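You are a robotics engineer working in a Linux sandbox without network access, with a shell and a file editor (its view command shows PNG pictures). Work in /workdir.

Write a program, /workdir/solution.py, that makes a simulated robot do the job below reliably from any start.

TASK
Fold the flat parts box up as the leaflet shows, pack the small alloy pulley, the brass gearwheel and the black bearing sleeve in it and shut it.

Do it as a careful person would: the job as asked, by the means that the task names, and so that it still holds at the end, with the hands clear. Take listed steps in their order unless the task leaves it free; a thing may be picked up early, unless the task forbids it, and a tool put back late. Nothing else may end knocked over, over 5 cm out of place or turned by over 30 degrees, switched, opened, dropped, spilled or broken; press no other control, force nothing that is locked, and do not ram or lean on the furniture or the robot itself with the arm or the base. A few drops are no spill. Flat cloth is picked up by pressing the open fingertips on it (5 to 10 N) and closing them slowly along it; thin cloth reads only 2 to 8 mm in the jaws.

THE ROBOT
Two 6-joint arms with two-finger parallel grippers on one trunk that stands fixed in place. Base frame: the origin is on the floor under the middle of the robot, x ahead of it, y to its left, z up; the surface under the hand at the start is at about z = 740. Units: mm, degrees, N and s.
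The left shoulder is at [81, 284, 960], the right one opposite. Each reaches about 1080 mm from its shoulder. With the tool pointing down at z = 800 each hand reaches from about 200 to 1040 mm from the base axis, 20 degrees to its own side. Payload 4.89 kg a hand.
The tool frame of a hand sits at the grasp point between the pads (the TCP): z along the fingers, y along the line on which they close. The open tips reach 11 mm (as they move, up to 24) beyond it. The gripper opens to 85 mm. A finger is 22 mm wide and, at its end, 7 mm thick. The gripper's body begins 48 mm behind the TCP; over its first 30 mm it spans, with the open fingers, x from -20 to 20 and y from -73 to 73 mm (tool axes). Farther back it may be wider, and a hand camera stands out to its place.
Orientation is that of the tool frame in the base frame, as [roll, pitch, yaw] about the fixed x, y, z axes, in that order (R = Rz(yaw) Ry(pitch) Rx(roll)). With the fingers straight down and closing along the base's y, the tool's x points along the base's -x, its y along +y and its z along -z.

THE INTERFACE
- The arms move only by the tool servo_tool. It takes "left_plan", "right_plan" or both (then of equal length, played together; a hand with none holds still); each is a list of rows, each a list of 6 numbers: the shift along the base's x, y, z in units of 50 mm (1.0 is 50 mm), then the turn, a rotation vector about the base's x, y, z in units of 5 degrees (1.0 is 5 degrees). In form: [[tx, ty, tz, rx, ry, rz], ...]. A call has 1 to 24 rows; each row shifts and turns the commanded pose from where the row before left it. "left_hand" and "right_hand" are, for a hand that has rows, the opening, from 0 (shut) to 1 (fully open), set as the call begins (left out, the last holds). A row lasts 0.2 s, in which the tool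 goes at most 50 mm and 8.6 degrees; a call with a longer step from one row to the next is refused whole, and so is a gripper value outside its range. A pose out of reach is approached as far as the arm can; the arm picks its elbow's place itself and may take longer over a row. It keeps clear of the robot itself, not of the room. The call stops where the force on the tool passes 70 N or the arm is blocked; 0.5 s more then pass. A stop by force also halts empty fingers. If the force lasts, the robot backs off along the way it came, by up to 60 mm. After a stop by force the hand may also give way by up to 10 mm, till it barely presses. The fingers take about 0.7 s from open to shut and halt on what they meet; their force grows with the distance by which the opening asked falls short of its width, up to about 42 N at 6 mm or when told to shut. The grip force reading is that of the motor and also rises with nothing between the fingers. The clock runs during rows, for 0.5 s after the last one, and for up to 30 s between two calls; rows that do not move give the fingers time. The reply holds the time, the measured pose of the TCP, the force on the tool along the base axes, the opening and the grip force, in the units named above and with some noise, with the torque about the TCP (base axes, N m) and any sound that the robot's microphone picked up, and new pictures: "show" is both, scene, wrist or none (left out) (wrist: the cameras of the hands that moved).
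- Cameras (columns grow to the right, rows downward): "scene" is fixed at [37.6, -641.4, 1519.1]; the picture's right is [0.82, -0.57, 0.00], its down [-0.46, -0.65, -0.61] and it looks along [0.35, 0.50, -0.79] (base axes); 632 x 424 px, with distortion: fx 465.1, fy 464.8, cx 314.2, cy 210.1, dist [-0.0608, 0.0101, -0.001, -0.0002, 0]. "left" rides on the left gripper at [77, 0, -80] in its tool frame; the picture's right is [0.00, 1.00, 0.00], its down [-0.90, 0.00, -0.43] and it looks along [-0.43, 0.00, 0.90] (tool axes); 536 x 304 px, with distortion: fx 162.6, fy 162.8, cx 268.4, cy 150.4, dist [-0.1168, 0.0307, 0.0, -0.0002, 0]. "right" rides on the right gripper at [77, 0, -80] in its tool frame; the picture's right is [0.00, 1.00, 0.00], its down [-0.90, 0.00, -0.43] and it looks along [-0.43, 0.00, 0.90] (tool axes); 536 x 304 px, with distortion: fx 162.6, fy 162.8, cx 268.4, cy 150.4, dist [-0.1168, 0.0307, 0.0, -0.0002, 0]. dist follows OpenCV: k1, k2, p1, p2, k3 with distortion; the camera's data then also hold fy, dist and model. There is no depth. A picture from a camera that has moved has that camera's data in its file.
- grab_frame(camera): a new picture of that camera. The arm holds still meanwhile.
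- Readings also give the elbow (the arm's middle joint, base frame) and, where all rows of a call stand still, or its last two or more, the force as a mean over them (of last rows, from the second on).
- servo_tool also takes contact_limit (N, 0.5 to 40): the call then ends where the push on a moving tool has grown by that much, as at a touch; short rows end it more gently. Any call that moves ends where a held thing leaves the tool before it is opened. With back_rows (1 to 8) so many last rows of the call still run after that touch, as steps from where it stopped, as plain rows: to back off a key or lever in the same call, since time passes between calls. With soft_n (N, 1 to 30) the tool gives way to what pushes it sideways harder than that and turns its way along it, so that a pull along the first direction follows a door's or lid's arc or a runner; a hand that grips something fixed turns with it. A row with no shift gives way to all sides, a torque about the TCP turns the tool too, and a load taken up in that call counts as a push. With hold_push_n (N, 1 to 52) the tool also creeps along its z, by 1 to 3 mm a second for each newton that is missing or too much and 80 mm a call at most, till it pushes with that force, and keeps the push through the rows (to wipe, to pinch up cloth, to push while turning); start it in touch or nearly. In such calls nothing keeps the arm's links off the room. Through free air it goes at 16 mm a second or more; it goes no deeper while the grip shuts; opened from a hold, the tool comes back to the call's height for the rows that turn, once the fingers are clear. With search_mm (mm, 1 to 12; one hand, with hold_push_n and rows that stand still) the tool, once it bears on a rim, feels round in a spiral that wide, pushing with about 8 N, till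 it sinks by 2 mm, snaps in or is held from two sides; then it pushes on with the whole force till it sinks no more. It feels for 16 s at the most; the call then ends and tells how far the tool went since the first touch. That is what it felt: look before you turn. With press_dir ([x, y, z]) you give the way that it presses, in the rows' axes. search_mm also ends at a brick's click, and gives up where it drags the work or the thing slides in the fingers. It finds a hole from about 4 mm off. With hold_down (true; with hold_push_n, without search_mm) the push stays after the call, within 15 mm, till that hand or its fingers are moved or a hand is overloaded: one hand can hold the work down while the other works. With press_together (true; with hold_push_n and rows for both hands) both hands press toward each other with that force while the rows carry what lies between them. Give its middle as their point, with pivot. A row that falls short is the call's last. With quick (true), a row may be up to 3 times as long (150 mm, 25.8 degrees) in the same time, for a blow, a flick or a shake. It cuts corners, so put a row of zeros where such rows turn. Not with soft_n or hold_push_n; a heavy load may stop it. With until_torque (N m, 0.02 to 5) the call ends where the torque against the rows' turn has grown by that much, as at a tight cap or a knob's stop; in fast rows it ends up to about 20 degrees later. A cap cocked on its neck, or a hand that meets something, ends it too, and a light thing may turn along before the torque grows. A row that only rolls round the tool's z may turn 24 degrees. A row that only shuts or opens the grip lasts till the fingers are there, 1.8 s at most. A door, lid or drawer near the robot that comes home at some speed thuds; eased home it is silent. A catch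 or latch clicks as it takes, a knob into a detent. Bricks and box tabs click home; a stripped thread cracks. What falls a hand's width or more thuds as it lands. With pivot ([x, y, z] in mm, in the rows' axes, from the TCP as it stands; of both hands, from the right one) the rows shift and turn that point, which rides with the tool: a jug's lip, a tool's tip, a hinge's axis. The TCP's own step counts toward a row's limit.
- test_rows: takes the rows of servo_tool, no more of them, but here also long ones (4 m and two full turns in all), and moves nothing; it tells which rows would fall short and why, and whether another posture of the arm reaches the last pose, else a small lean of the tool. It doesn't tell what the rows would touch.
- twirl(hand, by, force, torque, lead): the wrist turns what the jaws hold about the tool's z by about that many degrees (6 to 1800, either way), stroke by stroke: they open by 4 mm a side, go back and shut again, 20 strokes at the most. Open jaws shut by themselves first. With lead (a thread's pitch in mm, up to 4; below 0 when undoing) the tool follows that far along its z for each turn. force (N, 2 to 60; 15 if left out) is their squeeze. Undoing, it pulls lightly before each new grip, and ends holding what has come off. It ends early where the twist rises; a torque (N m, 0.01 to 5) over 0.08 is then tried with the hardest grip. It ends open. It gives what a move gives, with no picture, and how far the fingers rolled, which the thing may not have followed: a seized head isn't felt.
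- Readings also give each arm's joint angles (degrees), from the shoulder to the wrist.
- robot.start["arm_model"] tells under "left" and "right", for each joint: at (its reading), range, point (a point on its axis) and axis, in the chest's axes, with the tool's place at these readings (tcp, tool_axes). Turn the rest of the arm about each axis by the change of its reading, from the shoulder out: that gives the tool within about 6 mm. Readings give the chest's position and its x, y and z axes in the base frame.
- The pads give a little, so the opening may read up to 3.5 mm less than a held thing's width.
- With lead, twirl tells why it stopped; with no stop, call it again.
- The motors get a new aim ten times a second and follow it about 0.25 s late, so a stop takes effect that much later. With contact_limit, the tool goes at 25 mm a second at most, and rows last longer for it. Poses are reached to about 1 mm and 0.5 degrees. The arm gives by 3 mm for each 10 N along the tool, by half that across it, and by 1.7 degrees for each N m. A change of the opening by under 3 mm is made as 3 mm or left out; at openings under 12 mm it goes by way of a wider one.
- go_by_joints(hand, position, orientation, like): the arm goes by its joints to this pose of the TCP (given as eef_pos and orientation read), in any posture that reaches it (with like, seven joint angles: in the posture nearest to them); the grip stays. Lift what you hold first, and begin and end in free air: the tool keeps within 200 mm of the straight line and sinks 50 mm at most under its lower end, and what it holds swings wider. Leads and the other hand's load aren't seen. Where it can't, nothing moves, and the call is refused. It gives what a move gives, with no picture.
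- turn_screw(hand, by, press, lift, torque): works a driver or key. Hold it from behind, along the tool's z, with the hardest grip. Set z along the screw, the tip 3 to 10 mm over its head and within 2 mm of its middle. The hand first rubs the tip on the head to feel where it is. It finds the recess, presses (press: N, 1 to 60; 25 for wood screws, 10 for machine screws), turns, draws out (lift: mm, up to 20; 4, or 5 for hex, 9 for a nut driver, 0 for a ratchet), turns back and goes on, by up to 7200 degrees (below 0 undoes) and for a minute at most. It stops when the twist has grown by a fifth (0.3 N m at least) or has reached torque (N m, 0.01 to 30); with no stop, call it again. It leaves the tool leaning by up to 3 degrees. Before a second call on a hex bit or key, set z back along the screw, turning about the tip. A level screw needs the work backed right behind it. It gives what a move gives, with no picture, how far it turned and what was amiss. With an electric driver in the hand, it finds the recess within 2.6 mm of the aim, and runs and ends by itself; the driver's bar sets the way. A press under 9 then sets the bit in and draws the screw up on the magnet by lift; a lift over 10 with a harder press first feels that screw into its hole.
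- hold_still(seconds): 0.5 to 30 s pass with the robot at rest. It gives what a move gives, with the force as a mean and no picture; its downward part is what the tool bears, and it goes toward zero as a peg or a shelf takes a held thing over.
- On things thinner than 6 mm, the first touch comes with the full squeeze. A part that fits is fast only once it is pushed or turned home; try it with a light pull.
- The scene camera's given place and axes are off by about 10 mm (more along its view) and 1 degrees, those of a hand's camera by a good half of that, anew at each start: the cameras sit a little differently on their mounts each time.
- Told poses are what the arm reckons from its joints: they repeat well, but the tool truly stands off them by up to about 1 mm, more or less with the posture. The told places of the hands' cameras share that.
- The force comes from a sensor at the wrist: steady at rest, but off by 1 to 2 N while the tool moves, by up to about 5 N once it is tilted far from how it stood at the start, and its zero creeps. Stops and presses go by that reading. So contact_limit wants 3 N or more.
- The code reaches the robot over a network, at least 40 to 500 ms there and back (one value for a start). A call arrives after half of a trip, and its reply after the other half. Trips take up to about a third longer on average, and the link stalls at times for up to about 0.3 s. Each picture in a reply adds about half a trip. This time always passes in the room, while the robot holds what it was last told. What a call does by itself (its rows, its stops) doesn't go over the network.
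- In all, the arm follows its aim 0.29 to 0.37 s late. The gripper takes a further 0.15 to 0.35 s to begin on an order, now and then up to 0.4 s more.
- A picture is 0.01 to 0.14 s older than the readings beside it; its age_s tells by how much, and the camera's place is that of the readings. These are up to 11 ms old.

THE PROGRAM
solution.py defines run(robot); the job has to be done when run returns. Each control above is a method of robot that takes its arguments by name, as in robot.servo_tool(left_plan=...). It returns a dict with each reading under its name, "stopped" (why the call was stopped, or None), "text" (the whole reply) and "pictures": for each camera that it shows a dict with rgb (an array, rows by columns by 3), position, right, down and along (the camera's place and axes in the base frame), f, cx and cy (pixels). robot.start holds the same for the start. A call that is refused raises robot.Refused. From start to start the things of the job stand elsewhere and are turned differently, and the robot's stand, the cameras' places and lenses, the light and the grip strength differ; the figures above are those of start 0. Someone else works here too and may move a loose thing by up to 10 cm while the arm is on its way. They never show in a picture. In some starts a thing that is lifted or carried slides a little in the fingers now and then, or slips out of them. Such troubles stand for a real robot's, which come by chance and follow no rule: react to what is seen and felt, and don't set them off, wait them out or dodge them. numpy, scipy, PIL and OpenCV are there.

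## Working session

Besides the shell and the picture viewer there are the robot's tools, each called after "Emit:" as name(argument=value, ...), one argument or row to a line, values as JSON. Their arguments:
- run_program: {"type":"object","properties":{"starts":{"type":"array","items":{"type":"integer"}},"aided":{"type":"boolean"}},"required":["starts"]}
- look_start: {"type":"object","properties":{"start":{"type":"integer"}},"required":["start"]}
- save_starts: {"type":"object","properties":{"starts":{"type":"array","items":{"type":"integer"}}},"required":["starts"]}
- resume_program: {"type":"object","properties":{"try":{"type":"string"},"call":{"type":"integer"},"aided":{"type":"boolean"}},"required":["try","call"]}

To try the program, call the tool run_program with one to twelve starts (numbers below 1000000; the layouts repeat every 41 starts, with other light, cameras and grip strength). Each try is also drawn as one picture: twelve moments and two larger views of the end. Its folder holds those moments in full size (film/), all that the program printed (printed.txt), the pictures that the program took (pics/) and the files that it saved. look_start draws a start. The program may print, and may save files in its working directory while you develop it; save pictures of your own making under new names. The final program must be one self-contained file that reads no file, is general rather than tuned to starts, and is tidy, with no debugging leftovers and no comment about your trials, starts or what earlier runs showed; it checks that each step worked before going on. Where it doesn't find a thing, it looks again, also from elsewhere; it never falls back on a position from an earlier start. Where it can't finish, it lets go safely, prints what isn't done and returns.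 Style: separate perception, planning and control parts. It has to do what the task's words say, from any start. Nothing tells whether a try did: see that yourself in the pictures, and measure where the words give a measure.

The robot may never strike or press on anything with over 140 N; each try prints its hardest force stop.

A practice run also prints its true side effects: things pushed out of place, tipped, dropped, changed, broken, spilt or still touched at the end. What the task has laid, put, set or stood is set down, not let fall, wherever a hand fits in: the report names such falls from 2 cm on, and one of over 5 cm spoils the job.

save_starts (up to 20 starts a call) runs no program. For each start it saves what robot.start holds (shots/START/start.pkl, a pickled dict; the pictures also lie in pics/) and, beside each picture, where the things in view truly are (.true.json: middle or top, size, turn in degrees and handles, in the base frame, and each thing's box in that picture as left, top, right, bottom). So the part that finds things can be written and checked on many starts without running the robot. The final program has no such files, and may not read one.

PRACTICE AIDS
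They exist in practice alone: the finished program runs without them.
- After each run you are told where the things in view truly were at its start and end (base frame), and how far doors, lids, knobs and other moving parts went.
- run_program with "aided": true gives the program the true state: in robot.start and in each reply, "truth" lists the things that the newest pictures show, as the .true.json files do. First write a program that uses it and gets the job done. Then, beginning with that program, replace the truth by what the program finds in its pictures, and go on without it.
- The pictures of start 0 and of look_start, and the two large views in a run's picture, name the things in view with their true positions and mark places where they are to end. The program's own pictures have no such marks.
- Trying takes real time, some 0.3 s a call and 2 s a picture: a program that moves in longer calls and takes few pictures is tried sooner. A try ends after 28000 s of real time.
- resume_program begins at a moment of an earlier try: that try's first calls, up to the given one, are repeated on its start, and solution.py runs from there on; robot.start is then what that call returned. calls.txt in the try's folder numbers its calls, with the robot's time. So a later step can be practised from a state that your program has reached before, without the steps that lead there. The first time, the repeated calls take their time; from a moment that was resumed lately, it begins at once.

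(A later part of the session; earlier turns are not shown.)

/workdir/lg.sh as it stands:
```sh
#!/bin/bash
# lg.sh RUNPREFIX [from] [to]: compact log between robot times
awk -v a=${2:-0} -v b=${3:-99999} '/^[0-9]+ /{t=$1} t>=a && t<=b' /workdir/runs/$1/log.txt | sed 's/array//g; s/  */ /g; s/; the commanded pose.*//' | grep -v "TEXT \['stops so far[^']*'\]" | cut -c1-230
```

Emit:
run_program(
  starts=[39,6,19,9,35,18,26,22,28,40],
  aided=true,
)

```text
start 39: the program ran to its end; ended at 585 s after 273 calls; force stops 0; side effects: none; picture: runs/068_start39/film.png
truly, at the start (base frame, mm): flat parts box middle [403.0, -144.0, 741.0], turned -173.0 degrees; small alloy pulley middle [353.0, 77.0, 748.0], turned 168.0 degrees; flat parts box inside top [404.0, -146.0, 743.0], turned -173.0 degrees; brass gearwheel middle [635.0, 19.0, 748.0], turned -135.0 degrees; black bearing sleeve middle [446.0, 127.0, 748.0], turned -9.0 degrees; leaflet middle [728.0, -277.0, 873.0], turned -105.0 degrees; flat parts box left front ear middle [507.0, -18.0, 741.0], turned to -0.0 degrees (shut 90.0, open 0.0); flat parts box left lid wing middle [538.0, -354.0, 741.0], turned to 0.0 degrees (shut 90.0, open 0.0); flat parts box inner wall middle [382.0, 27.0, 741.0], turned to -0.0 degrees (shut 90.0, open 0.0); flat parts box wall top middle [386.0, -2.0, 741.0], turned to -0.0 degrees (shut 90.0, open 0.0); flat parts box left back ear middle [534.0, -242.0, 741.0], turned to 0.0 degrees (shut 90.0, open 0.0); flat parts box front wall middle [390.0, -32.0, 741.0], turned to -0.0 degrees (shut 90.0, open 0.0); flat parts box left side middle [521.0, -130.0, 741.0], turned to 0.0 degrees (shut 90.0, open 0.0); flat parts box lid middle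 [430.0, -364.0, 741.0], turned to 0.0 degrees (shut 90.0, open 0.0); flat parts box lid flap middle [443.0, -467.0, 741.0], turned to 0.0 degrees (shut 90.0, open 0.0); flat parts box back wall middle [417.0, -257.0, 741.0], turned to -0.0 degrees (shut 90.0, open 0.0)
truly, at the end (base frame, mm): flat parts box middle [411.0, -287.0, 741.0], turned -177.0 degrees; small alloy pulley middle [353.0, 77.0, 748.0], turned 168.0 degrees; flat parts box inside top [411.0, -288.0, 743.0], turned -177.0 degrees; brass gearwheel middle [635.0, 19.0, 748.0], turned -135.0 degrees; black bearing sleeve middle [446.0, 127.0, 748.0], turned -9.0 degrees; flat parts box lid flap middle [430.0, -611.0, 742.0], turned to 0.1 degrees (shut 90.0, open 0.0); flat parts box left lid wing middle [532.0, -505.0, 742.0], turned to 0.0 degrees (shut 90.0, open 0.0); flat parts box lid middle [424.0, -507.0, 742.0], turned to -0.4 degrees (shut 90.0, open 0.0); flat parts box left back ear middle [527.0, -387.0, 767.0], turned to -35.3 degrees (shut 90.0, open 0.0); flat parts box right lid wing middle [317.0, -517.0, 742.0], turned to 0.0 degrees (shut 90.0, open 0.0); flat parts box back wall middle [418.0, -400.0, 742.0], turned to 0.3 degrees (shut 90.0, open 0.0); flat parts box right back ear middle [309.0, -400.0, 768.0], turned to -33.7 degrees (shut 90.0, open 0.0); flat parts box left side middle [503.0, -281.0, 768.0], turned to 88.3 degrees (shut 90.0, open 0.0); leaflet middle [728.0, -277.0, 873.0], turned -105.0 degrees; flat parts box right side middle [319.0, -292.0, 768.0], turned to 88.3 degrees (shut 90.0, open 0.0)
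truly, parts that move: flat parts box left front ear turns from 90 (shut) to 0 (open) degrees: -0 at the start, -68.1 to 143.8 on the way, 86 at the end; flat parts box left lid wing turns from 90 (shut) to 0 (open) degrees: 0 at the start, 0 to 0.1 on the way, 0 at the end; flat parts box inner wall turns from 90 (shut) to 0 (open) degrees: -0 at the start, -0 to 132 on the way, 77.3 at the end; flat parts box wall top turns from 90 (shut) to 0 (open) degrees: -0 at the start, -0.3 to 70 on the way, 39.9 at the end; flat parts box left back ear turns from 90 (shut) to 0 (open) degrees: 0 at the start, -68 to 0.1 on the way, -35.3 at the end; flat parts box front wall turns from 90 (shut) to 0 (open) degrees: -0 at the start, -0.1 to 90.5 on the way, 51.8 at the end; flat parts box left side turns from 90 (shut) to 0 (open) degrees: 0 at the start, 0 to 157.8 on the way, 88.3 at the end; flat parts box lid turns from 90 (shut) to 0 (open) degrees: 0 at the start, -0.5 to 0 on the way, -0.4 at the end
573 look x=412.2 y=-286.8 yaw=3.3 front wall=51.6 agree 0.58 n 210 
      TRUE fw=52 iw=77 lbe=-35 lfe=86 ls=88 rbe=-34 rfe=86 rs=88 wt=40 @412,-287,3
Stopped: the inner wall did not click into the floor. Not done: folding and locking the front wall; folding the back ears in; folding the back wall up; folding the lid's wings and tuck; packing the pu

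start 6: the program ran to its end; ended at 991 s after 428 calls; force stops 0; side effects: none; picture: runs/068_start6/film.png
truly, at the start (base frame, mm): flat parts box middle [569.0, -245.0, 741.0], turned 149.0 degrees; small alloy pulley middle [657.0, 0.0, 748.0], turned 169.0 degrees; flat parts box inside top [568.0, -246.0, 743.0], turned 149.0 degrees; brass gearwheel middle [635.0, 90.0, 748.0], turned -3.0 degrees; black bearing sleeve middle [489.0, 120.0, 748.0], turned 115.0 degrees; flat parts box left back ear middle [611.0, -402.0, 741.0], turned to 0.0 degrees (shut 90.0, open 0.0); flat parts box left side middle [670.0, -306.0, 741.0], turned to 0.0 degrees (shut 90.0, open 0.0); flat parts box left lid wing middle [544.0, -493.0, 741.0], turned to 0.0 degrees (shut 90.0, open 0.0); flat parts box back wall middle [510.0, -341.0, 741.0], turned to -0.0 degrees (shut 90.0, open 0.0); flat parts box left front ear middle [728.0, -210.0, 741.0], turned to -0.0 degrees (shut 90.0, open 0.0); flat parts box lid middle [453.0, -434.0, 741.0], turned to 0.0 degrees (shut 90.0, open 0.0); leaflet middle [860.0, -161.0, 873.0], turned -97.0 degrees; flat parts box front wall middle [628.0, -148.0, 741.0], turned to -0.0 degrees (shut 90.0, open 0.0); flat parts box wall top middle [643.0, -123.0, 741.0], turned to -0.0 degrees (shut 90.0, open 0.0); flat parts box lid flap middle [400.0, -522.0, 741.0], turned to 0.0 degrees (shut 90.0, open 0.0); flat parts box right back ear middle [409.0, -279.0, 741.0], turned to 0.0 degrees (shut 90.0, open 0.0)
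truly, at the end (base frame, mm): flat parts box middle [479.0, -261.0, 741.0], turned -180.0 degrees; small alloy pulley middle [479.0, -226.0, 751.0], turned 78.0 degrees; flat parts box inside top [479.0, -262.0, 743.0], turned -180.0 degrees; brass gearwheel middle [440.0, -276.0, 751.0], turned -3.0 degrees; black bearing sleeve middle [517.0, -276.0, 751.0], turned 115.0 degrees; flat parts box back wall middle [480.0, -348.0, 768.0], turned to 87.6 degrees (shut 90.0, open 0.0); flat parts box left back ear middle [541.0, -344.0, 768.0], turned to 89.5 degrees (shut 90.0, open 0.0); flat parts box right back ear middle [417.0, -345.0, 768.0], turned to 89.5 degrees (shut 90.0, open 0.0); flat parts box lid middle [479.0, -268.0, 795.0], turned to 91.8 degrees (shut 90.0, open 0.0); flat parts box left lid wing middle [563.0, -264.0, 775.0], turned to 96.6 degrees (shut 90.0, open 0.0); flat parts box left side middle [570.0, -260.0, 768.0], turned to 90.4 degrees (shut 90.0, open 0.0); flat parts box right lid wing middle [394.0, -265.0, 775.0], turned to 96.8 degrees (shut 90.0, open 0.0); flat parts box right side middle [387.0, -261.0, 768.0], turned to 89.5 degrees (shut 90.0, open 0.0)
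truly, parts that move: flat parts box left back ear turns from 90 (shut) to 0 (open) degrees: 0 at the start, -69.2 to 154.3 on the way, 89.5 at the end; flat parts box left side turns from 90 (shut) to 0 (open) degrees: 0 at the start, 0 to 158.1 on the way, 90.4 at the end; flat parts box left lid wing turns from 90 (shut) to 0 (open) degrees: 0 at the start, 0 to 164.7 on the way, 96.6 at the end; flat parts box back wall turns from 90 (shut) to 0 (open) degrees: -0 at the start, -0 to 90.5 on the way, 87.6 at the end; flat parts box left front ear turns from 90 (shut) to 0 (open) degrees: -0 at the start, -69.3 to 143.3 on the way, 89.6 at the end; flat parts box lid turns from 90 (shut) to 0 (open) degrees: 0 at the start, -1.1 to 91.8 on the way, 91.8 at the end; flat parts box front wall turns from 90 (shut) to 0 (open) degrees: -0 at the start, -0.1 to 90.6 on the way, 89.5 at the end; flat parts box wall top turns from 90 (shut) to 0 (open) degrees: -0 at the start, -8.8 to 93.5 on the way, 87.9 at the end
980 look x=478.9 y=-259.8 yaw=0.9 agree 0.91 n 278 
      TRUE bw=88 fw=90 iw=91 lbe=90 lfe=90 llw=97 ls=90 lid=92 lf=88 rbe=90 rfe=90 rlw=97 rs=90 wt=88 @479,-261,0
The box is folded, packed and shut.

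start 19: the program ran to its end; ended at 742 s after 334 calls; force stops 0; side effects: none; picture: runs/068_start19/film.png
truly, at the start (base frame, mm): flat parts box middle [456.0, -200.0, 741.0], turned -179.0 degrees; small alloy pulley middle [412.0, 181.0, 748.0], turned -57.0 degrees; flat parts box inside top [456.0, -202.0, 743.0], turned -179.0 degrees; brass gearwheel middle [313.0, 168.0, 748.0], turned 177.0 degrees; black bearing sleeve middle [602.0, 1.0, 748.0], turned 46.0 degrees; leaflet middle [738.0, -299.0, 873.0], turned -83.0 degrees; flat parts box left back ear middle [576.0, -310.0, 741.0], turned to 0.0 degrees (shut 90.0, open 0.0); flat parts box left side middle [575.0, -198.0, 741.0], turned to 0.0 degrees (shut 90.0, open 0.0); flat parts box left lid wing middle [568.0, -423.0, 741.0], turned to 0.0 degrees (shut 90.0, open 0.0); flat parts box back wall middle [458.0, -313.0, 741.0], turned to -0.0 degrees (shut 90.0, open 0.0); flat parts box left front ear middle [572.0, -85.0, 741.0], turned to -0.0 degrees (shut 90.0, open 0.0); flat parts box lid middle [460.0, -421.0, 741.0], turned to 0.0 degrees (shut 90.0, open 0.0); flat parts box front wall middle [454.0, -87.0, 741.0], turned to -0.0 degrees (shut 90.0, open 0.0); flat parts box lid flap middle [462.0, -525.0, 741.0], turned to 0.0 degrees (shut 90.0, open 0.0); flat parts box wall top middle [454.0, -57.0, 741.0], turned to -0.0 degrees (shut 90.0, open 0.0); flat parts box inner wall middle [453.0, -27.0, 741.0], turned to -0.0 degrees (shut 90.0, open 0.0)
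truly, at the end (base frame, mm): flat parts box middle [434.0, -255.0, 741.0], turned -173.0 degrees; small alloy pulley middle [396.0, -274.0, 751.0], turned -57.0 degrees; flat parts box inside top [434.0, -256.0, 743.0], turned -173.0 degrees; brass gearwheel middle [471.0, -266.0, 751.0], turned 177.0 degrees; black bearing sleeve middle [430.0, -219.0, 751.0], turned -44.0 degrees; flat parts box back wall middle [445.0, -342.0, 768.0], turned to 87.6 degrees (shut 90.0, open 0.0); flat parts box left back ear middle [506.0, -330.0, 768.0], turned to 89.4 degrees (shut 90.0, open 0.0); flat parts box right back ear middle [382.0, -345.0, 768.0], turned to 89.5 degrees (shut 90.0, open 0.0); flat parts box lid middle [435.0, -262.0, 796.0], turned to 91.6 degrees (shut 90.0, open 0.0); leaflet middle [738.0, -299.0, 873.0], turned -83.0 degrees; flat parts box left side middle [525.0, -243.0, 768.0], turned to 89.3 degrees (shut 90.0, open 0.0); flat parts box right lid wing middle [350.0, -269.0, 775.0], turned to 95.8 degrees (shut 90.0, open 0.0); flat parts box right side middle [343.0, -266.0, 768.0], turned to 89.2 degrees (shut 90.0, open 0.0)
truly, parts that move: flat parts box left back ear turns from 90 (shut) to 0 (open) degrees: 0 at the start, -68.5 to 151.2 on the way, 89.4 at the end; flat parts box left side turns from 90 (shut) to 0 (open) degrees: 0 at the start, 0 to 157.9 on the way, 89.3 at the end; flat parts box left lid wing turns from 90 (shut) to 0 (open) degrees: 0 at the start, 0 to 163.2 on the way, 95.4 at the end; flat parts box back wall turns from 90 (shut) to 0 (open) degrees: -0 at the start, -0 to 90.5 on the way, 87.6 at the end; flat parts box left front ear turns from 90 (shut) to 0 (open) degrees: -0 at the start, -68.5 to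 145.4 on the way, 89.6 at the end; flat parts box lid turns from 90 (shut) to 0 (open) degrees: 0 at the start, -1.2 to 91.6 on the way, 91.6 at the end; flat parts box front wall turns from 90 (shut) to 0 (open) degrees: -0 at the start, -0.1 to 90.5 on the way, 89.5 at the end; flat parts box lid flap turns from 90 (shut) to 0 (open) degrees: 0 at the start, -0.1 to 118 on the way, 88.1 at the end
732 look x=432.9 y=-255.6 yaw=7.1 agree 1.00 n 309 
      TRUE bw=88 fw=90 iw=93 lbe=89 lfe=90 llw=95 ls=89 lid=92 lf=88 rbe=90 rfe=90 rlw=96 rs=89 wt=86 @434,-255,7
The box is folded, packed and shut.

start 9: the program ran to its end; ended at 838 s after 369 calls; force stops 0; side effects: none; picture: runs/068_start9/film.png
truly, at the start (base frame, mm): flat parts box middle [399.0, -35.0, 741.0], turned -158.0 degrees; small alloy pulley middle [368.0, 311.0, 748.0], turned 29.0 degrees; flat parts box inside top [399.0, -37.0, 743.0], turned -158.0 degrees; brass gearwheel middle [336.0, 229.0, 748.0], turned -175.0 degrees; black bearing sleeve middle [555.0, 215.0, 748.0], turned 96.0 degrees; leaflet middle [731.0, -172.0, 873.0], turned -97.0 degrees; flat parts box left back ear middle [551.0, -95.0, 741.0], turned to 0.0 degrees (shut 90.0, open 0.0); flat parts box left side middle [508.0, 9.0, 741.0], turned to 0.0 degrees (shut 90.0, open 0.0); flat parts box back wall middle [442.0, -140.0, 741.0], turned to -0.0 degrees (shut 90.0, open 0.0); flat parts box left lid wing middle [583.0, -203.0, 741.0], turned to 0.0 degrees (shut 90.0, open 0.0); flat parts box left front ear middle [465.0, 113.0, 741.0], turned to -0.0 degrees (shut 90.0, open 0.0); flat parts box lid middle [483.0, -240.0, 741.0], turned to 0.0 degrees (shut 90.0, open 0.0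); flat parts box front wall middle [356.0, 69.0, 741.0], turned to -0.0 degrees (shut 90.0, open 0.0); flat parts box wall top middle [344.0, 97.0, 741.0], turned to -0.0 degrees (shut 90.0, open 0.0); flat parts box right back ear middle [332.0, -184.0, 741.0], turned to 0.0 degrees (shut 90.0, open 0.0); flat parts box right side middle [289.0, -80.0, 741.0], turned to 0.0 degrees (shut 90.0, open 0.0)
truly, at the end (base frame, mm): flat parts box middle [423.0, -282.0, 741.0], turned -175.0 degrees; small alloy pulley middle [389.0, -298.0, 751.0], turned 28.0 degrees; flat parts box inside top [424.0, -283.0, 743.0], turned -175.0 degrees; brass gearwheel middle [465.0, -292.0, 751.0], turned -175.0 degrees; black bearing sleeve middle [423.0, -247.0, 751.0], turned 10.0 degrees; flat parts box left back ear middle [492.0, -360.0, 768.0], turned to 89.5 degrees (shut 90.0, open 0.0); flat parts box back wall middle [430.0, -369.0, 768.0], turned to 87.6 degrees (shut 90.0, open 0.0); flat parts box right back ear middle [368.0, -370.0, 768.0], turned to 89.5 degrees (shut 90.0, open 0.0); flat parts box lid middle [424.0, -289.0, 796.0], turned to 91.6 degrees (shut 90.0, open 0.0); flat parts box left lid wing middle [508.0, -278.0, 775.0], turned to 95.4 degrees (shut 90.0, open 0.0); flat parts box left side middle [515.0, -274.0, 768.0], turned to 89.4 degrees (shut 90.0, open 0.0); flat parts box right lid wing middle [339.0, -292.0, 775.0], turned to 96.8 degrees (shut 90.0, open 0.0); flat parts box right side middle [332.0, -289.0, 768.0], turned to 89.5 degrees (shut 90.0, open 0.0)
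truly, parts that move: flat parts box left back ear turns from 90 (shut) to 0 (open) degrees: 0 at the start, -68 to 153.8 on the way, 89.5 at the end; flat parts box left side turns from 90 (shut) to 0 (open) degrees: 0 at the start, 0 to 157.7 on the way, 89.4 at the end; flat parts box back wall turns from 90 (shut) to 0 (open) degrees: -0 at the start, -0 to 90.5 on the way, 87.6 at the end; flat parts box left lid wing turns from 90 (shut) to 0 (open) degrees: 0 at the start, 0 to 163.1 on the way, 95.4 at the end; flat parts box left front ear turns from 90 (shut) to 0 (open) degrees: -0 at the start, -68.1 to 144.9 on the way, 89.6 at the end; flat parts box lid turns from 90 (shut) to 0 (open) degrees: 0 at the start, -1.2 to 91.6 on the way, 91.6 at the end; flat parts box front wall turns from 90 (shut) to 0 (open) degrees: -0 at the start, -0.1 to 90.6 on the way, 89.5 at the end; flat parts box wall top turns from 90 (shut) to 0 (open) degrees: -0 at the start, -0.3 to 92.4 on the way, 85.4 at the end
828 look x=424.6 y=-281.3 yaw=4.9 agree 0.89 n 285 
      TRUE bw=88 fw=90 iw=94 lbe=90 lfe=90 llw=95 ls=89 lid=92 lf=88 rbe=90 rfe=90 rlw=97 rs=90 wt=85 @423,-282,5
The box is folded, packed and shut.

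start 35: the program ran to its end; ended at 915 s after 423 calls; force stops 0; side effects: none; picture: runs/068_start35/film.png
truly, at the start (base frame, mm): flat parts box middle [385.0, -102.0, 741.0], turned -177.0 degrees; small alloy pulley middle [633.0, 227.0, 748.0], turned -46.0 degrees; flat parts box inside top [386.0, -103.0, 743.0], turned -177.0 degrees; brass gearwheel middle [466.0, 208.0, 748.0], turned 133.0 degrees; black bearing sleeve middle [372.0, 157.0, 748.0], turned -91.0 degrees; leaflet middle [734.0, -104.0, 873.0], turned -90.0 degrees; flat parts box left back ear middle [509.0, -208.0, 741.0], turned to 0.0 degrees (shut 90.0, open 0.0); flat parts box left lid wing middle [505.0, -320.0, 741.0], turned to 0.0 degrees (shut 90.0, open 0.0); flat parts box left side middle [503.0, -95.0, 741.0], turned to 0.0 degrees (shut 90.0, open 0.0); flat parts box back wall middle [391.0, -215.0, 741.0], turned to -0.0 degrees (shut 90.0, open 0.0); flat parts box lid middle [397.0, -323.0, 741.0], turned to 0.0 degrees (shut 90.0, open 0.0); flat parts box left front ear middle [497.0, 17.0, 741.0], turned to -0.0 degrees (shut 90.0, open 0.0); flat parts box lid flap middle [402.0, -426.0, 741.0], turned to 0.0 degrees (shut 90.0, open 0.0)
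truly, at the end (base frame, mm): flat parts box middle [438.0, -258.0, 741.0], turned -175.0 degrees; small alloy pulley middle [401.0, -274.0, 751.0], turned -46.0 degrees; flat parts box inside top [438.0, -260.0, 743.0], turned -175.0 degrees; brass gearwheel middle [477.0, -268.0, 751.0], turned 133.0 degrees; black bearing sleeve middle [435.0, -222.0, 751.0], turned 179.0 degrees; flat parts box left back ear middle [508.0, -335.0, 768.0], turned to 89.4 degrees (shut 90.0, open 0.0); flat parts box back wall middle [446.0, -345.0, 768.0], turned to 87.6 degrees (shut 90.0, open 0.0); flat parts box right back ear middle [383.0, -347.0, 768.0], turned to 89.5 degrees (shut 90.0, open 0.0); flat parts box lid middle [438.0, -265.0, 796.0], turned to 91.6 degrees (shut 90.0, open 0.0); flat parts box left lid wing middle [523.0, -253.0, 775.0], turned to 95.1 degrees (shut 90.0, open 0.0); flat parts box left side middle [529.0, -249.0, 768.0], turned to 89.2 degrees (shut 90.0, open 0.0); flat parts box right lid wing middle [353.0, -269.0, 775.0], turned to 95.7 degrees (shut 90.0, open 0.0); flat parts box right side middle [346.0, -267.0, 768.0], turned to 89.2 degrees (shut 90.0, open 0.0)
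truly, parts that move: flat parts box left back ear turns from 90 (shut) to 0 (open) degrees: 0 at the start, -70 to 153.3 on the way, 89.4 at the end; flat parts box left lid wing turns from 90 (shut) to 0 (open) degrees: 0 at the start, 0 to 162.7 on the way, 95.1 at the end; flat parts box left side turns from 90 (shut) to 0 (open) degrees: 0 at the start, 0 to 158.4 on the way, 89.2 at the end; flat parts box back wall turns from 90 (shut) to 0 (open) degrees: -0 at the start, -0 to 90.5 on the way, 87.6 at the end; flat parts box lid turns from 90 (shut) to 0 (open) degrees: 0 at the start, -1.2 to 91.6 on the way, 91.6 at the end; flat parts box left front ear turns from 90 (shut) to 0 (open) degrees: -0 at the start, -70.1 to 143.8 on the way, 89.6 at the end; flat parts box lid flap turns from 90 (shut) to 0 (open) degrees: 0 at the start, -0.1 to 117.3 on the way, 88 at the end; flat parts box inner wall turns from 90 (shut) to 0 (open) degrees: -0 at the start, -0 to 131.7 on the way, 93.7 at the end
905 look x=437.9 y=-256.9 yaw=5.4 agree 0.94 n 578 
      TRUE bw=88 fw=90 iw=94 lbe=89 lfe=90 llw=95 lid=92 lf=88 rbe=90 rfe=90 wt=86 @438,-258,5
The box is folded, packed and shut.

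start 18: the program ran to its end; ended at 788 s after 335 calls; force stops 0; side effects: none; picture: runs/068_start18/film.png
truly, at the start (base frame, mm): flat parts box middle [402.0, -204.0, 741.0], turned -154.0 degrees; small alloy pulley middle [332.0, 214.0, 748.0], turned -93.0 degrees; flat parts box inside top [403.0, -206.0, 743.0], turned -154.0 degrees; brass gearwheel middle [543.0, 114.0, 748.0], turned -74.0 degrees; black bearing sleeve middle [240.0, 131.0, 748.0], turned 73.0 degrees; leaflet middle [752.0, -186.0, 873.0], turned -94.0 degrees; flat parts box left back ear middle [558.0, -253.0, 741.0], turned to 0.0 degrees (shut 90.0, open 0.0); flat parts box left lid wing middle [599.0, -358.0, 741.0], turned to 0.0 degrees (shut 90.0, open 0.0); flat parts box left side middle [508.0, -152.0, 741.0], turned to 0.0 degrees (shut 90.0, open 0.0); flat parts box back wall middle [453.0, -306.0, 741.0], turned to -0.0 degrees (shut 90.0, open 0.0); flat parts box lid middle [501.0, -403.0, 741.0], turned to 0.0 degrees (shut 90.0, open 0.0); flat parts box lid flap middle [547.0, -495.0, 741.0], turned to 0.0 degrees (shut 90.0, open 0.0); flat parts box left front ear middle [458.0, -51.0, 741.0], turned to -0.0 degrees (shut 90.0, open 0.0); flat parts box right back ear middle [347.0, -358.0, 741.0], turned to 0.0 degrees (shut 90.0, open 0.0); flat parts box right lid wing middle [406.0, -454.0, 741.0], turned to 0.0 degrees (shut 90.0, open 0.0); flat parts box front wall middle [352.0, -103.0, 741.0], turned to -0.0 degrees (shut 90.0, open 0.0)
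truly, at the end (base frame, mm): flat parts box middle [436.0, -262.0, 741.0], turned -168.0 degrees; small alloy pulley middle [402.0, -284.0, 751.0], turned -93.0 degrees; flat parts box inside top [436.0, -263.0, 743.0], turned -168.0 degrees; brass gearwheel middle [476.0, -269.0, 751.0], turned -74.0 degrees; black bearing sleeve middle [430.0, -233.0, 751.0], turned -8.0 degrees; flat parts box back wall middle [453.0, -348.0, 768.0], turned to 87.6 degrees (shut 90.0, open 0.0); flat parts box left back ear middle [514.0, -331.0, 768.0], turned to 89.5 degrees (shut 90.0, open 0.0); flat parts box right back ear middle [392.0, -356.0, 768.0], turned to 89.5 degrees (shut 90.0, open 0.0); flat parts box lid middle [437.0, -269.0, 795.0], turned to 91.7 degrees (shut 90.0, open 0.0); flat parts box left lid wing middle [520.0, -248.0, 775.0], turned to 96.3 degrees (shut 90.0, open 0.0); flat parts box right lid wing middle [354.0, -282.0, 775.0], turned to 96.4 degrees (shut 90.0, open 0.0); flat parts box left side middle [526.0, -243.0, 768.0], turned to 89.4 degrees (shut 90.0, open 0.0); flat parts box right side middle [346.0, -280.0, 768.0], turned to 89.7 degrees (shut 90.0, open 0.0)
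truly, parts that move: flat parts box left back ear turns from 90 (shut) to 0 (open) degrees: 0 at the start, -69.4 to 151.3 on the way, 89.5 at the end; flat parts box left lid wing turns from 90 (shut) to 0 (open) degrees: 0 at the start, 0 to 164.4 on the way, 96.3 at the end; flat parts box left side turns from 90 (shut) to 0 (open) degrees: 0 at the start, 0 to 158.2 on the way, 89.4 at the end; flat parts box back wall turns from 90 (shut) to 0 (open) degrees: -0 at the start, -0 to 90.5 on the way, 87.6 at the end; flat parts box lid turns from 90 (shut) to 0 (open) degrees: 0 at the start, -1.2 to 91.7 on the way, 91.7 at the end; flat parts box lid flap turns from 90 (shut) to 0 (open) degrees: 0 at the start, 0 to 118.9 on the way, 87.9 at the end; flat parts box left front ear turns from 90 (shut) to 0 (open) degrees: -0 at the start, -69.4 to 143.2 on the way, 89.6 at the end; flat parts box right back ear turns from 90 (shut) to 0 (open) degrees: 0 at the start, -68 to 149.2 on the way, 89.5 at the end
777 look x=435.1 y=-261.3 yaw=11.3 agree 0.93 n 289 
      TRUE bw=88 fw=90 iw=91 lbe=90 lfe=90 llw=96 ls=89 lid=92 lf=88 rbe=90 rfe=90 rlw=96 rs=90 wt=88 @436,-262,12
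The box is folded, packed and shut.

start 26: the program ran to its end; ended at 838 s after 344 calls; force stops 0; side effects: none; picture: runs/068_start26/film.png
truly, at the start (base frame, mm): flat parts box middle [536.0, -114.0, 741.0], turned -143.0 degrees; small alloy pulley middle [485.0, 219.0, 748.0], turned 78.0 degrees; flat parts box inside top [537.0, -116.0, 743.0], turned -143.0 degrees; brass gearwheel middle [575.0, 265.0, 748.0], turned 173.0 degrees; black bearing sleeve middle [655.0, 103.0, 748.0], turned -1.0 degrees; flat parts box back wall middle [605.0, -205.0, 741.0], turned to -0.0 degrees (shut 90.0, open 0.0); flat parts box right side middle [442.0, -186.0, 741.0], turned to 0.0 degrees (shut 90.0, open 0.0); flat parts box right back ear middle [510.0, -275.0, 741.0], turned to 0.0 degrees (shut 90.0, open 0.0); flat parts box front wall middle [468.0, -24.0, 741.0], turned to -0.0 degrees (shut 90.0, open 0.0); flat parts box left side middle [630.0, -43.0, 741.0], turned to 0.0 degrees (shut 90.0, open 0.0); flat parts box left back ear middle [698.0, -133.0, 741.0], turned to 0.0 degrees (shut 90.0, open 0.0); flat parts box right front ear middle [374.0, -96.0, 741.0], turned to -0.0 degrees (shut 90.0, open 0.0); flat parts box lid middle [670.0, -291.0, 741.0], turned to 0.0 degrees (shut 90.0, open 0.0); flat parts box right lid wing middle [586.0, -358.0, 741.0], turned to 0.0 degrees (shut 90.0, open 0.0); flat parts box wall top middle [450.0, 0.0, 741.0], turned to -0.0 degrees (shut 90.0, open 0.0); flat parts box inner wall middle [432.0, 23.0, 741.0], turned to -0.0 degrees (shut 90.0, open 0.0)
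truly, at the end (base frame, mm): flat parts box middle [482.0, -259.0, 741.0], turned -173.0 degrees; small alloy pulley middle [446.0, -279.0, 751.0], turned 78.0 degrees; flat parts box inside top [482.0, -261.0, 743.0], turned -173.0 degrees; brass gearwheel middle [521.0, -270.0, 751.0], turned 173.0 degrees; black bearing sleeve middle [478.0, -224.0, 751.0], turned -91.0 degrees; flat parts box back wall middle [493.0, -347.0, 768.0], turned to 87.6 degrees (shut 90.0, open 0.0); flat parts box right back ear middle [430.0, -350.0, 768.0], turned to 89.4 degrees (shut 90.0, open 0.0); flat parts box left back ear middle [554.0, -335.0, 768.0], turned to 89.5 degrees (shut 90.0, open 0.0); flat parts box lid middle [483.0, -267.0, 795.0], turned to 91.7 degrees (shut 90.0, open 0.0); flat parts box right lid wing middle [399.0, -273.0, 775.0], turned to 97.0 degrees (shut 90.0, open 0.0); flat parts box left lid wing middle [567.0, -253.0, 775.0], turned to 95.5 degrees (shut 90.0, open 0.0); flat parts box right side middle [391.0, -270.0, 768.0], turned to 89.4 degrees (shut 90.0, open 0.0); flat parts box left side middle [573.0, -248.0, 768.0], turned to 89.7 degrees (shut 90.0, open 0.0)
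truly, parts that move: flat parts box back wall turns from 90 (shut) to 0 (open) degrees: -0 at the start, -0 to 90.5 on the way, 87.6 at the end; flat parts box right side turns from 90 (shut) to 0 (open) degrees: 0 at the start, 0 to 156.6 on the way, 89.4 at the end; flat parts box right back ear turns from 90 (shut) to 0 (open) degrees: 0 at the start, -64.2 to 147.1 on the way, 89.4 at the end; flat parts box front wall turns from 90 (shut) to 0 (open) degrees: -0 at the start, -0.1 to 90.6 on the way, 89.5 at the end; flat parts box left side turns from 90 (shut) to 0 (open) degrees: 0 at the start, 0 to 157.8 on the way, 89.7 at the end; flat parts box left back ear turns from 90 (shut) to 0 (open) degrees: 0 at the start, -68.1 to 152.6 on the way, 89.5 at the end; flat parts box right front ear turns from 90 (shut) to 0 (open) degrees: -0 at the start, -64.2 to 144.7 on the way, 89.6 at the end; flat parts box lid turns from 90 (shut) to 0 (open) degrees: 0 at the start, -1.1 to 91.7 on the way, 91.7 at the end
827 look x=480.9 y=-260.0 yaw=7.0 agree 0.89 n 264 
      TRUE bw=88 fw=90 iw=91 lbe=90 lfe=90 llw=96 ls=90 lid=92 lf=88 rbe=89 rfe=90 rlw=97 rs=89 wt=88 @482,-259,7
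The box is folded, packed and shut.

start 22: the program ran to its end; ended at 977 s after 392 calls; force stops 0; side effects: none; picture: runs/068_start22/film.png
truly, at the start (base frame, mm): flat parts box middle [488.0, -238.0, 741.0], turned 165.0 degrees; small alloy pulley middle [487.0, 52.0, 748.0], turned -55.0 degrees; flat parts box inside top [487.0, -240.0, 743.0], turned 165.0 degrees; brass gearwheel middle [556.0, 213.0, 748.0], turned 96.0 degrees; black bearing sleeve middle [573.0, 133.0, 748.0], turned 102.0 degrees; flat parts box left side middle [601.0, -270.0, 741.0], turned to 0.0 degrees (shut 90.0, open 0.0); flat parts box left back ear middle [571.0, -378.0, 741.0], turned to 0.0 degrees (shut 90.0, open 0.0); flat parts box inner wall middle [534.0, -72.0, 741.0], turned to -0.0 degrees (shut 90.0, open 0.0); flat parts box left front ear middle [631.0, -161.0, 741.0], turned to -0.0 degrees (shut 90.0, open 0.0); flat parts box wall top middle [526.0, -100.0, 741.0], turned to -0.0 degrees (shut 90.0, open 0.0); leaflet middle [870.0, -142.0, 873.0], turned -94.0 degrees; flat parts box back wall middle [457.0, -348.0, 741.0], turned to -0.0 degrees (shut 90.0, open 0.0); flat parts box front wall middle [518.0, -129.0, 741.0], turned to -0.0 degrees (shut 90.0, open 0.0); flat parts box left lid wing middle [531.0, -484.0, 741.0], turned to 0.0 degrees (shut 90.0, open 0.0); flat parts box right front ear middle [404.0, -99.0, 741.0], turned to -0.0 degrees (shut 90.0, open 0.0); flat parts box lid middle [429.0, -452.0, 741.0], turned to 0.0 degrees (shut 90.0, open 0.0)
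truly, at the end (base frame, mm): flat parts box middle [473.0, -263.0, 741.0], turned -179.0 degrees; small alloy pulley middle [474.0, -230.0, 751.0], turned -140.0 degrees; flat parts box inside top [473.0, -265.0, 743.0], turned -179.0 degrees; brass gearwheel middle [435.0, -278.0, 751.0], turned 96.0 degrees; black bearing sleeve middle [508.0, -277.0, 751.0], turned 103.0 degrees; flat parts box back wall middle [474.0, -351.0, 768.0], turned to 87.6 degrees (shut 90.0, open 0.0); flat parts box left back ear middle [536.0, -345.0, 768.0], turned to 89.5 degrees (shut 90.0, open 0.0); flat parts box right back ear middle [412.0, -348.0, 768.0], turned to 89.4 degrees (shut 90.0, open 0.0); flat parts box lid middle [473.0, -270.0, 795.0], turned to 91.8 degrees (shut 90.0, open 0.0); flat parts box left lid wing middle [557.0, -265.0, 775.0], turned to 96.4 degrees (shut 90.0, open 0.0); flat parts box left side middle [564.0, -261.0, 768.0], turned to 90.7 degrees (shut 90.0, open 0.0); flat parts box right lid wing middle [388.0, -269.0, 775.0], turned to 96.5 degrees (shut 90.0, open 0.0); flat parts box right side middle [381.0, -265.0, 768.0], turned to 89.2 degrees (shut 90.0, open 0.0)
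truly, parts that move: flat parts box left side turns from 90 (shut) to 0 (open) degrees: 0 at the start, 0 to 157.9 on the way, 90.7 at the end; flat parts box left back ear turns from 90 (shut) to 0 (open) degrees: 0 at the start, -68.5 to 154.1 on the way, 89.5 at the end; flat parts box inner wall turns from 90 (shut) to 0 (open) degrees: -0 at the start, -0 to 140.2 on the way, 95.2 at the end; flat parts box left front ear turns from 90 (shut) to 0 (open) degrees: -0 at the start, -68.6 to 144.8 on the way, 89.6 at the end; flat parts box wall top turns from 90 (shut) to 0 (open) degrees: -0 at the start, -5.6 to 89.6 on the way, 84 at the end; flat parts box back wall turns from 90 (shut) to 0 (open) degrees: -0 at the start, -0 to 90.5 on the way, 87.6 at the end; flat parts box front wall turns from 90 (shut) to 0 (open) degrees: -0 at the start, -0.1 to 90.6 on the way, 89.5 at the end; flat parts box left lid wing turns from 90 (shut) to 0 (open) degrees: 0 at the start, 0 to 164.3 on the way, 96.4 at the end
965 look x=472.4 y=-263.9 yaw=1.8 agree 0.93 n 289 
      TRUE bw=88 fw=90 iw=95 lbe=90 lfe=90 llw=96 ls=91 lid=92 lf=88 rbe=89 rfe=90 rlw=96 rs=89 wt=84 @473,-263,1
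The box is folded, packed and shut.

start 28: the program ran to its end; ended at 274 s after 143 calls; force stops 0; side effects: none; picture: runs/068_start28/film.png
truly, at the start (base frame, mm): flat parts box middle [505.0, -62.0, 741.0], turned 171.0 degrees; small alloy pulley middle [410.0, 259.0, 748.0], turned -38.0 degrees; flat parts box inside top [505.0, -64.0, 743.0], turned 171.0 degrees; brass gearwheel middle [343.0, 171.0, 748.0], turned 18.0 degrees; black bearing sleeve middle [599.0, 264.0, 748.0], turned 160.0 degrees; flat parts box back wall middle [488.0, -174.0, 741.0], turned to -0.0 degrees (shut 90.0, open 0.0); flat parts box left back ear middle [605.0, -191.0, 741.0], turned to 0.0 degrees (shut 90.0, open 0.0); leaflet middle [777.0, -133.0, 873.0], turned -106.0 degrees; flat parts box left side middle [622.0, -80.0, 741.0], turned to 0.0 degrees (shut 90.0, open 0.0); flat parts box lid middle [472.0, -281.0, 741.0], turned to 0.0 degrees (shut 90.0, open 0.0); flat parts box left lid wing middle [578.0, -300.0, 741.0], turned to 0.0 degrees (shut 90.0, open 0.0); flat parts box right back ear middle [371.0, -156.0, 741.0], turned to 0.0 degrees (shut 90.0, open 0.0); flat parts box right side middle [388.0, -44.0, 741.0], turned to 0.0 degrees (shut 90.0, open 0.0); flat parts box right lid wing middle [365.0, -268.0, 741.0], turned to 0.0 degrees (shut 90.0, open 0.0); flat parts box front wall middle [522.0, 50.0, 741.0], turned to -0.0 degrees (shut 90.0, open 0.0); flat parts box left front ear middle [639.0, 32.0, 741.0], turned to -0.0 degrees (shut 90.0, open 0.0)
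truly, at the end (base frame, mm): flat parts box middle [447.0, -257.0, 742.0], turned -177.0 degrees; small alloy pulley middle [410.0, 259.0, 748.0], turned -38.0 degrees; flat parts box inside top [447.0, -258.0, 743.0], turned -177.0 degrees; brass gearwheel middle [343.0, 171.0, 748.0], turned 18.0 degrees; black bearing sleeve middle [599.0, 264.0, 748.0], turned 160.0 degrees; flat parts box lid flap middle [466.0, -581.0, 741.0], turned to -0.0 degrees (shut 90.0, open 0.0); flat parts box left lid wing middle [568.0, -474.0, 742.0], turned to 0.1 degrees (shut 90.0, open 0.0); flat parts box lid middle [460.0, -477.0, 741.0], turned to 0.0 degrees (shut 90.0, open 0.0); flat parts box right lid wing middle [353.0, -487.0, 742.0], turned to 0.1 degrees (shut 90.0, open 0.0); flat parts box back wall middle [454.0, -370.0, 741.0], turned to 0.0 degrees (shut 90.0, open 0.0); flat parts box left back ear middle [571.0, -362.0, 742.0], turned to 0.0 degrees (shut 90.0, open 0.0); flat parts box right back ear middle [336.0, -376.0, 742.0], turned to 0.0 degrees (shut 90.0, open 0.0)
truly, parts that move: flat parts box back wall turns from 90 (shut) to 0 (open) degrees: -0 at the start, -0 to -0 on the way, 0 at the end; flat parts box left back ear turns from 90 (shut) to 0 (open) degrees: 0 at the start, 0 to 0 on the way, 0 at the end; flat parts box left side turns from 90 (shut) to 0 (open) degrees: 0 at the start, 0 to 0 on the way, 0 at the end; flat parts box lid turns from 90 (shut) to 0 (open) degrees: 0 at the start, 0 to 0 on the way, 0 at the end; flat parts box left lid wing turns from 90 (shut) to 0 (open) degrees: 0 at the start, 0 to 0.1 on the way, 0.1 at the end; flat parts box right back ear turns from 90 (shut) to 0 (open) degrees: 0 at the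 start, 0 to 0 on the way, 0 at the end; flat parts box right side turns from 90 (shut) to 0 (open) degrees: 0 at the start, 0 to 0 on the way, 0 at the end; flat parts box right lid wing turns from 90 (shut) to 0 (open) degrees: 0 at the start, 0 to 0.1 on the way, 0.1 at the end
260 touch l tip [  0.8 170.6   2.6] F [-0.2  0.2  0.7] op 0.0 r tip [   0.9 -325.3    3.3] F [ 0.1 -0.2  0.4] op 0.0
266 slid l tip [-13.8 147.5   2.3] F [ 3.   4.1 12. ] op 0.0 r tip [   1.  -347.2    3. ] F [ 0.5  5.2 11.4] op 0.0
Stopped: the blank was not found, or could not be slid to a free place. Not done: laying the blank out; folding the sides up; folding the front ears in; folding and locking the front wall; folding the

start 40: the program ran to its end; ended at 374 s after 172 calls; force stops 1, the hardest at 72 N; side effects: none; picture: runs/068_start40/film.png
truly, at the start (base frame, mm): flat parts box middle [526.0, -208.0, 741.0], turned 148.0 degrees; small alloy pulley middle [491.0, 70.0, 748.0], turned 108.0 degrees; flat parts box inside top [525.0, -210.0, 743.0], turned 148.0 degrees; brass gearwheel middle [390.0, 171.0, 748.0], turned 63.0 degrees; black bearing sleeve middle [579.0, 40.0, 748.0], turned -10.0 degrees; flat parts box left back ear middle [567.0, -366.0, 741.0], turned to 0.0 degrees (shut 90.0, open 0.0); flat parts box left side middle [627.0, -271.0, 741.0], turned to 0.0 degrees (shut 90.0, open 0.0); flat parts box left lid wing middle [499.0, -456.0, 741.0], turned to 0.0 degrees (shut 90.0, open 0.0); flat parts box left front ear middle [686.0, -175.0, 741.0], turned to -0.0 degrees (shut 90.0, open 0.0); flat parts box back wall middle [467.0, -305.0, 741.0], turned to -0.0 degrees (shut 90.0, open 0.0); flat parts box inner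 wall middle [617.0, -62.0, 741.0], turned to -0.0 degrees (shut 90.0, open 0.0); leaflet middle [872.0, -122.0, 873.0], turned -94.0 degrees; flat parts box wall top middle [602.0, -87.0, 741.0], turned to -0.0 degrees (shut 90.0, open 0.0); flat parts box lid middle [410.0, -397.0, 741.0], turned to 0.0 degrees (shut 90.0, open 0.0); flat parts box right front ear middle [485.0, -51.0, 741.0], turned to -0.0 degrees (shut 90.0, open 0.0); flat parts box front wall middle [586.0, -112.0, 741.0], turned to -0.0 degrees (shut 90.0, open 0.0)
truly, at the end (base frame, mm): flat parts box middle [485.0, -259.0, 741.0], turned -180.0 degrees; small alloy pulley middle [491.0, 70.0, 748.0], turned 108.0 degrees; flat parts box inside top [485.0, -261.0, 743.0], turned -180.0 degrees; brass gearwheel middle [390.0, 171.0, 748.0], turned 63.0 degrees; black bearing sleeve middle [579.0, 40.0, 748.0], turned -10.0 degrees; flat parts box lid flap middle [487.0, -584.0, 742.0], turned to 0.0 degrees (shut 90.0, open 0.0); flat parts box lid middle [486.0, -481.0, 742.0], turned to -0.0 degrees (shut 90.0, open 0.0); flat parts box left lid wing middle [594.0, -483.0, 742.0], turned to 0.1 degrees (shut 90.0, open 0.0); flat parts box right lid wing middle [379.0, -485.0, 742.0], turned to 0.0 degrees (shut 90.0, open 0.0); flat parts box left back ear middle [595.0, -366.0, 768.0], turned to -35.5 degrees (shut 90.0, open 0.0); flat parts box back wall middle [485.0, -373.0, 742.0], turned to 0.0 degrees (shut 90.0, open 0.0); flat parts box right back ear middle [377.0, -368.0, 768.0], turned to -33.4 degrees (shut 90.0, open 0.0); flat parts box left side middle [577.0, -259.0, 768.0], turned to 88.3 degrees (shut 90.0, open 0.0); flat parts box right side middle [392.0, -260.0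, 768.0], turned to 88.3 degrees (shut 90.0, open 0.0)
truly, parts that move: flat parts box left back ear turns from 90 (shut) to 0 (open) degrees: 0 at the start, -68.1 to 0.1 on the way, -35.5 at the end; flat parts box left side turns from 90 (shut) to 0 (open) degrees: 0 at the start, 0 to 157.8 on the way, 88.3 at the end; flat parts box left lid wing turns from 90 (shut) to 0 (open) degrees: 0 at the start, 0 to 0.1 on the way, 0.1 at the end; flat parts box left front ear turns from 90 (shut) to 0 (open) degrees: -0 at the start, -68.2 to 146 on the way, 86 at the end; flat parts box back wall turns from 90 (shut) to 0 (open) degrees: -0 at the start, -0 to 0.3 on the way, 0 at the end; flat parts box inner wall turns from 90 (shut) to 0 (open) degrees: -0 at the start, -0 to 126.1 on the way, 74.4 at the end; flat parts box wall top turns from 90 (shut) to 0 (open) degrees: -0 at the start, -0.3 to 70.1 on the way, 39.7 at the end; flat parts box lid turns from 90 (shut) to 0 (open) degrees: 0 at the start, -0.3 to 0 on the way, -0 at the end
   TEXT ['stops so far: 1, the hardest at 72 N']
   TEXT ['stops so far: 1, the hardest at 72 N']
   TEXT ['stops so far: 1, the hardest at 72 N']
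```

```bash
cd /workdir && echo "## 39"; ./lg.sh 068_start39 305 445 | cut -c1-130 | sed "s/ TEXT \['stopped in row/ STOP/; s/(left hand): the held thing left the tool//"; echo "## 40"; ./lg.sh 068_start40 300 | cut -c1-200| sed "s/ TEXT \['stopped in row/ STOP/; s/(left hand): the held thing left the tool//"
```

```text
## 39
305 bend l tip [ 0.3 70.4 72.4] F [0.1 0.1 6. ] op 0.0
307 bend l tip [-0.1 66.3 62.8] F [-0.8 -0.1 7.8] op 0.0
308 bend l tip [-0. 66.4 57.9] F [-0.6 2.8 10. ] op 0.0
310 bend l tip [ 0.3 65.6 53. ] F [ 0.5 -0.1 9.7] op 0.0
311 bend l tip [ 0.1 65.7 48.9] F [ 0.3 -2.4 10.8] op 0.0
312 bend l tip [ 0.2 65.3 48.3] F [-1.2 -3.7 14.9] op 0.0
314 bend l tip [ 0.3 64.8 47.5] F [-0.9 -6.6 18.8] op 0.0
327 close l tip [ 0.4 90.3 35.9] F [0. 0.2 1.4] op 43.2
330 close l tip [ 0.4 90.6 33.7] F [-0. -0.1 1.8] op 36.3
 STOP 5 
333 close l tip [ 0.3 88.9 30.9] F [ 0.8 -3.4 2.9] op 26.1
 STOP 6 
336 close l tip [ 0.9 87. 30.9] F [ 1.3 -6.6 6.6] op 18.8
 STOP 2 
339 close l tip [ 1.3 87.3 28.1] F [ 2.7 -9.7 2.4] op 15.2
 STOP 10 
 STOP 4 
346 leaned l tip [ 0.3 82. 32.4] F [-0.1 -4.9 3.7] op 12.5
347 press l tip [ 0.1 82.5 28.9] F [ 0.6 -4.5 4.6] op 12.5
349 press l tip [ 0.5 82.5 27.7] F [-0.8 -3.1 7.3] op 11.9
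350 press l tip [ 0.9 82.4 26.4] F [-0.4 -3.4 13.7] op 11.9
352 press l tip [ 1.1 82.4 24.8] F [-2.1 -0.9 19. ] op 11.6
354 press l tip [ 1. 82.9 24.6] F [-1.7 -0.8 17.3] op 10.6
356 press l tip [ 1. 82.9 24.4] F [-1.6 1.9 24.5] op 10.6
357 press l tip [ 1.3 82.7 23.5] F [-3.6 4.4 32.8] op 10.6
 STOP 3 
 STOP 2 
 STOP 1 
363 press l tip [ 2.5 80.5 22.3] F [-6.6 3.6 42.3] op 12.9
365 press l tip [ 2.9 80.2 21.6] F [-10. 7.6 49.9] op 13.2
367 press l tip [ 3.6 79.9 21.1] F [-9.6 7.4 55.1] op 13.2
368 press l tip [ 3.8 79.8 20.8] F [-10.5 8.2 58.4] op 13.5
370 press l tip [ 4.2 79.6 20.5] F [-11.6 9.2 61.8] op 13.5
388 look x=412.3 y=-274.7 yaw=4.1 front wall=65.4 agree 0.52 n 60 
 TRUE fw=52 iw=78 lbe=-36 lfe=86 ls=88 rbe=-34 rfe=86 rs=88 wt=40 @413,-289,4
390 look x=413.0 y=-288.1 yaw=4.0 front wall=51.6 agree 0.59 n 214 
 TRUE fw=52 iw=78 lbe=-36 lfe=86 ls=88 rbe=-34 rfe=86 rs=88 wt=40 @413,-289,4
399 close l tip [ 0.2 90.3 34.9] F [-0.5 2. 0.4] op 43.6
401 close l tip [ 1. 90.2 33.1] F [-0.6 1.6 -0.1] op 36.0
 STOP 6 
404 close l tip [-0.1 89.1 30.3] F [ 0.9 -1.7 0.6] op 26.4
406 close l tip [-0.6 89. 27.7] F [-0.2 -1.9 0.8] op 16.8
408 close l tip [-0.2 89. 25.3] F [-0.7 -3.4 0.5] op 12.5
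412 leaned l tip [-0.6 83.2 31.2] F [-0.7 -1.5 1.2] op 12.5
414 press l tip [-0.5 83.1 28.1] F [-0.2 -1.8 3.1] op 12.5
415 press l tip [-0.4 82.7 26.6] F [-1.1 -0.5 9. ] op 11.9
417 press l tip [-0.2 82.8 25.5] F [-2.3 0.3 12.8] op 11.9
418 press l tip [ 0.2 82.8 24.4] F [-3.5 0. 19.2] op 11.9
421 press l tip [ 0.3 82.8 24.4] F [-2.9 0.5 17.8] op 10.6
422 press l tip [ 0.3 82.8 24.4] F [-3.5 2.8 25.9] op 10.6
424 press l tip [ 0.5 82.8 23.9] F [-5.1 4.4 34.3] op 10.6
425 press l tip [ 1.1 82.8 23.1] F [-7.3 6.7 42.2] op 10.6
427 press l tip [ 1.5 82.6 22.4] F [-9. 8.3 48.4] op 10.6
429 press l tip [ 1.9 82.7 21.7] F [-9.2 8.7 54.2] op 10.6
430 press l tip [ 2.3 82.6 21.1] F [-11.2 10.7 59.6] op 10.6
432 press l tip [ 2.5 82.4 20.9] F [-12.1 11.1 60.7] op 10.6
## 40
301 bend l tip [-0.1 67.8 62. ] F [ 0.2 -0. 8. ] op 0.0
302 bend l tip [-0. 67.5 57.8] F [ 0.1 2.1 10.1] op 0.0
304 bend l tip [ 0.2 66.5 53.1] F [0.7 0.4 9.8] op 0.0
305 bend l tip [-0.2 66.3 49.2] F [ 0.1 -2.8 11.6] op 0.0
306 bend l tip [ 0.3 65.5 47.5] F [-1.7 -4.5 16. ] op 0.0
308 bend l tip [ 0.3 65.3 46.6] F [-1.4 -6.3 18.9] op 0.0
322 close l tip [-0.6 89.9 35.3] F [-0.3 1.5 0.2] op 44.2
324 close l tip [-0.2 88. 33.6] F [-0.4 0.7 0.1] op 33.9
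326 close l tip [-0.6 87.6 31.9] F [-2.1 0.1 3.9] op 25.3
328 close l tip [-0.8 88. 31.2] F [-1.6 -2.6 6.8] op 19.2
330 close l tip [-0.6 88.1 27.5] F [-1.3 -6.2 4.9] op 14.1
 STOP 18 
336 leaned l tip [-0.8 82.2 30.6] F [-1.9 -4.2 -6.2] op 12.5
338 press l tip [-0.6 81.8 29. ] F [-1.5 -4. -2.6] op 12.5
340 press l tip [-0.1 81.8 27.9] F [-1.8 -3.6 1.7] op 12.5
341 press l tip [ 0.5 81.8 26.7] F [-5. -0.6 7.8] op 12.8
343 press l tip [ 0.5 82. 25.7] F [-4.4 -0.8 13.5] op 12.8
344 press l tip [ 0.6 81.9 24.5] F [-5.2 -0. 17.5] op 12.8
346 press l tip [ 0.8 82.8 24.3] F [-4.9 1.3 17.1] op 11.2
348 press l tip [ 0.9 82.8 24.3] F [-5.3 3.1 25.2] op 11.2
350 press l tip [ 1.2 82.7 23.7] F [-7. 4.6 32.6] op 11.2
351 press l tip [ 1.6 82.7 22.9] F [-10.8 7.5 39.3] op 11.2
353 press l tip [ 2.3 82.4 22. ] F [-12.8 9.1 46.9] op 11.2
354 press l tip [ 2.8 82.3 21.4] F [-14. 10.5 52.6] op 11.2
356 press l tip [ 3.2 82.5 20.9] F [-16.8 12.8 58.7] op 10.9
358 press l tip [ 3.5 82.4 20.7] F [-15.3 11.7 59.8] op 10.9
 TEXT ['stops so far: 1, the hardest at 72 N', 'stopped in row 3 (left hand): the force on the tool passed its limit at 72 N (the readings are from after the stop)
Stopped: stopped in row 3 (left hand): the force on the tool passed its limit at 72 N (the readings are from after the stop)
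```

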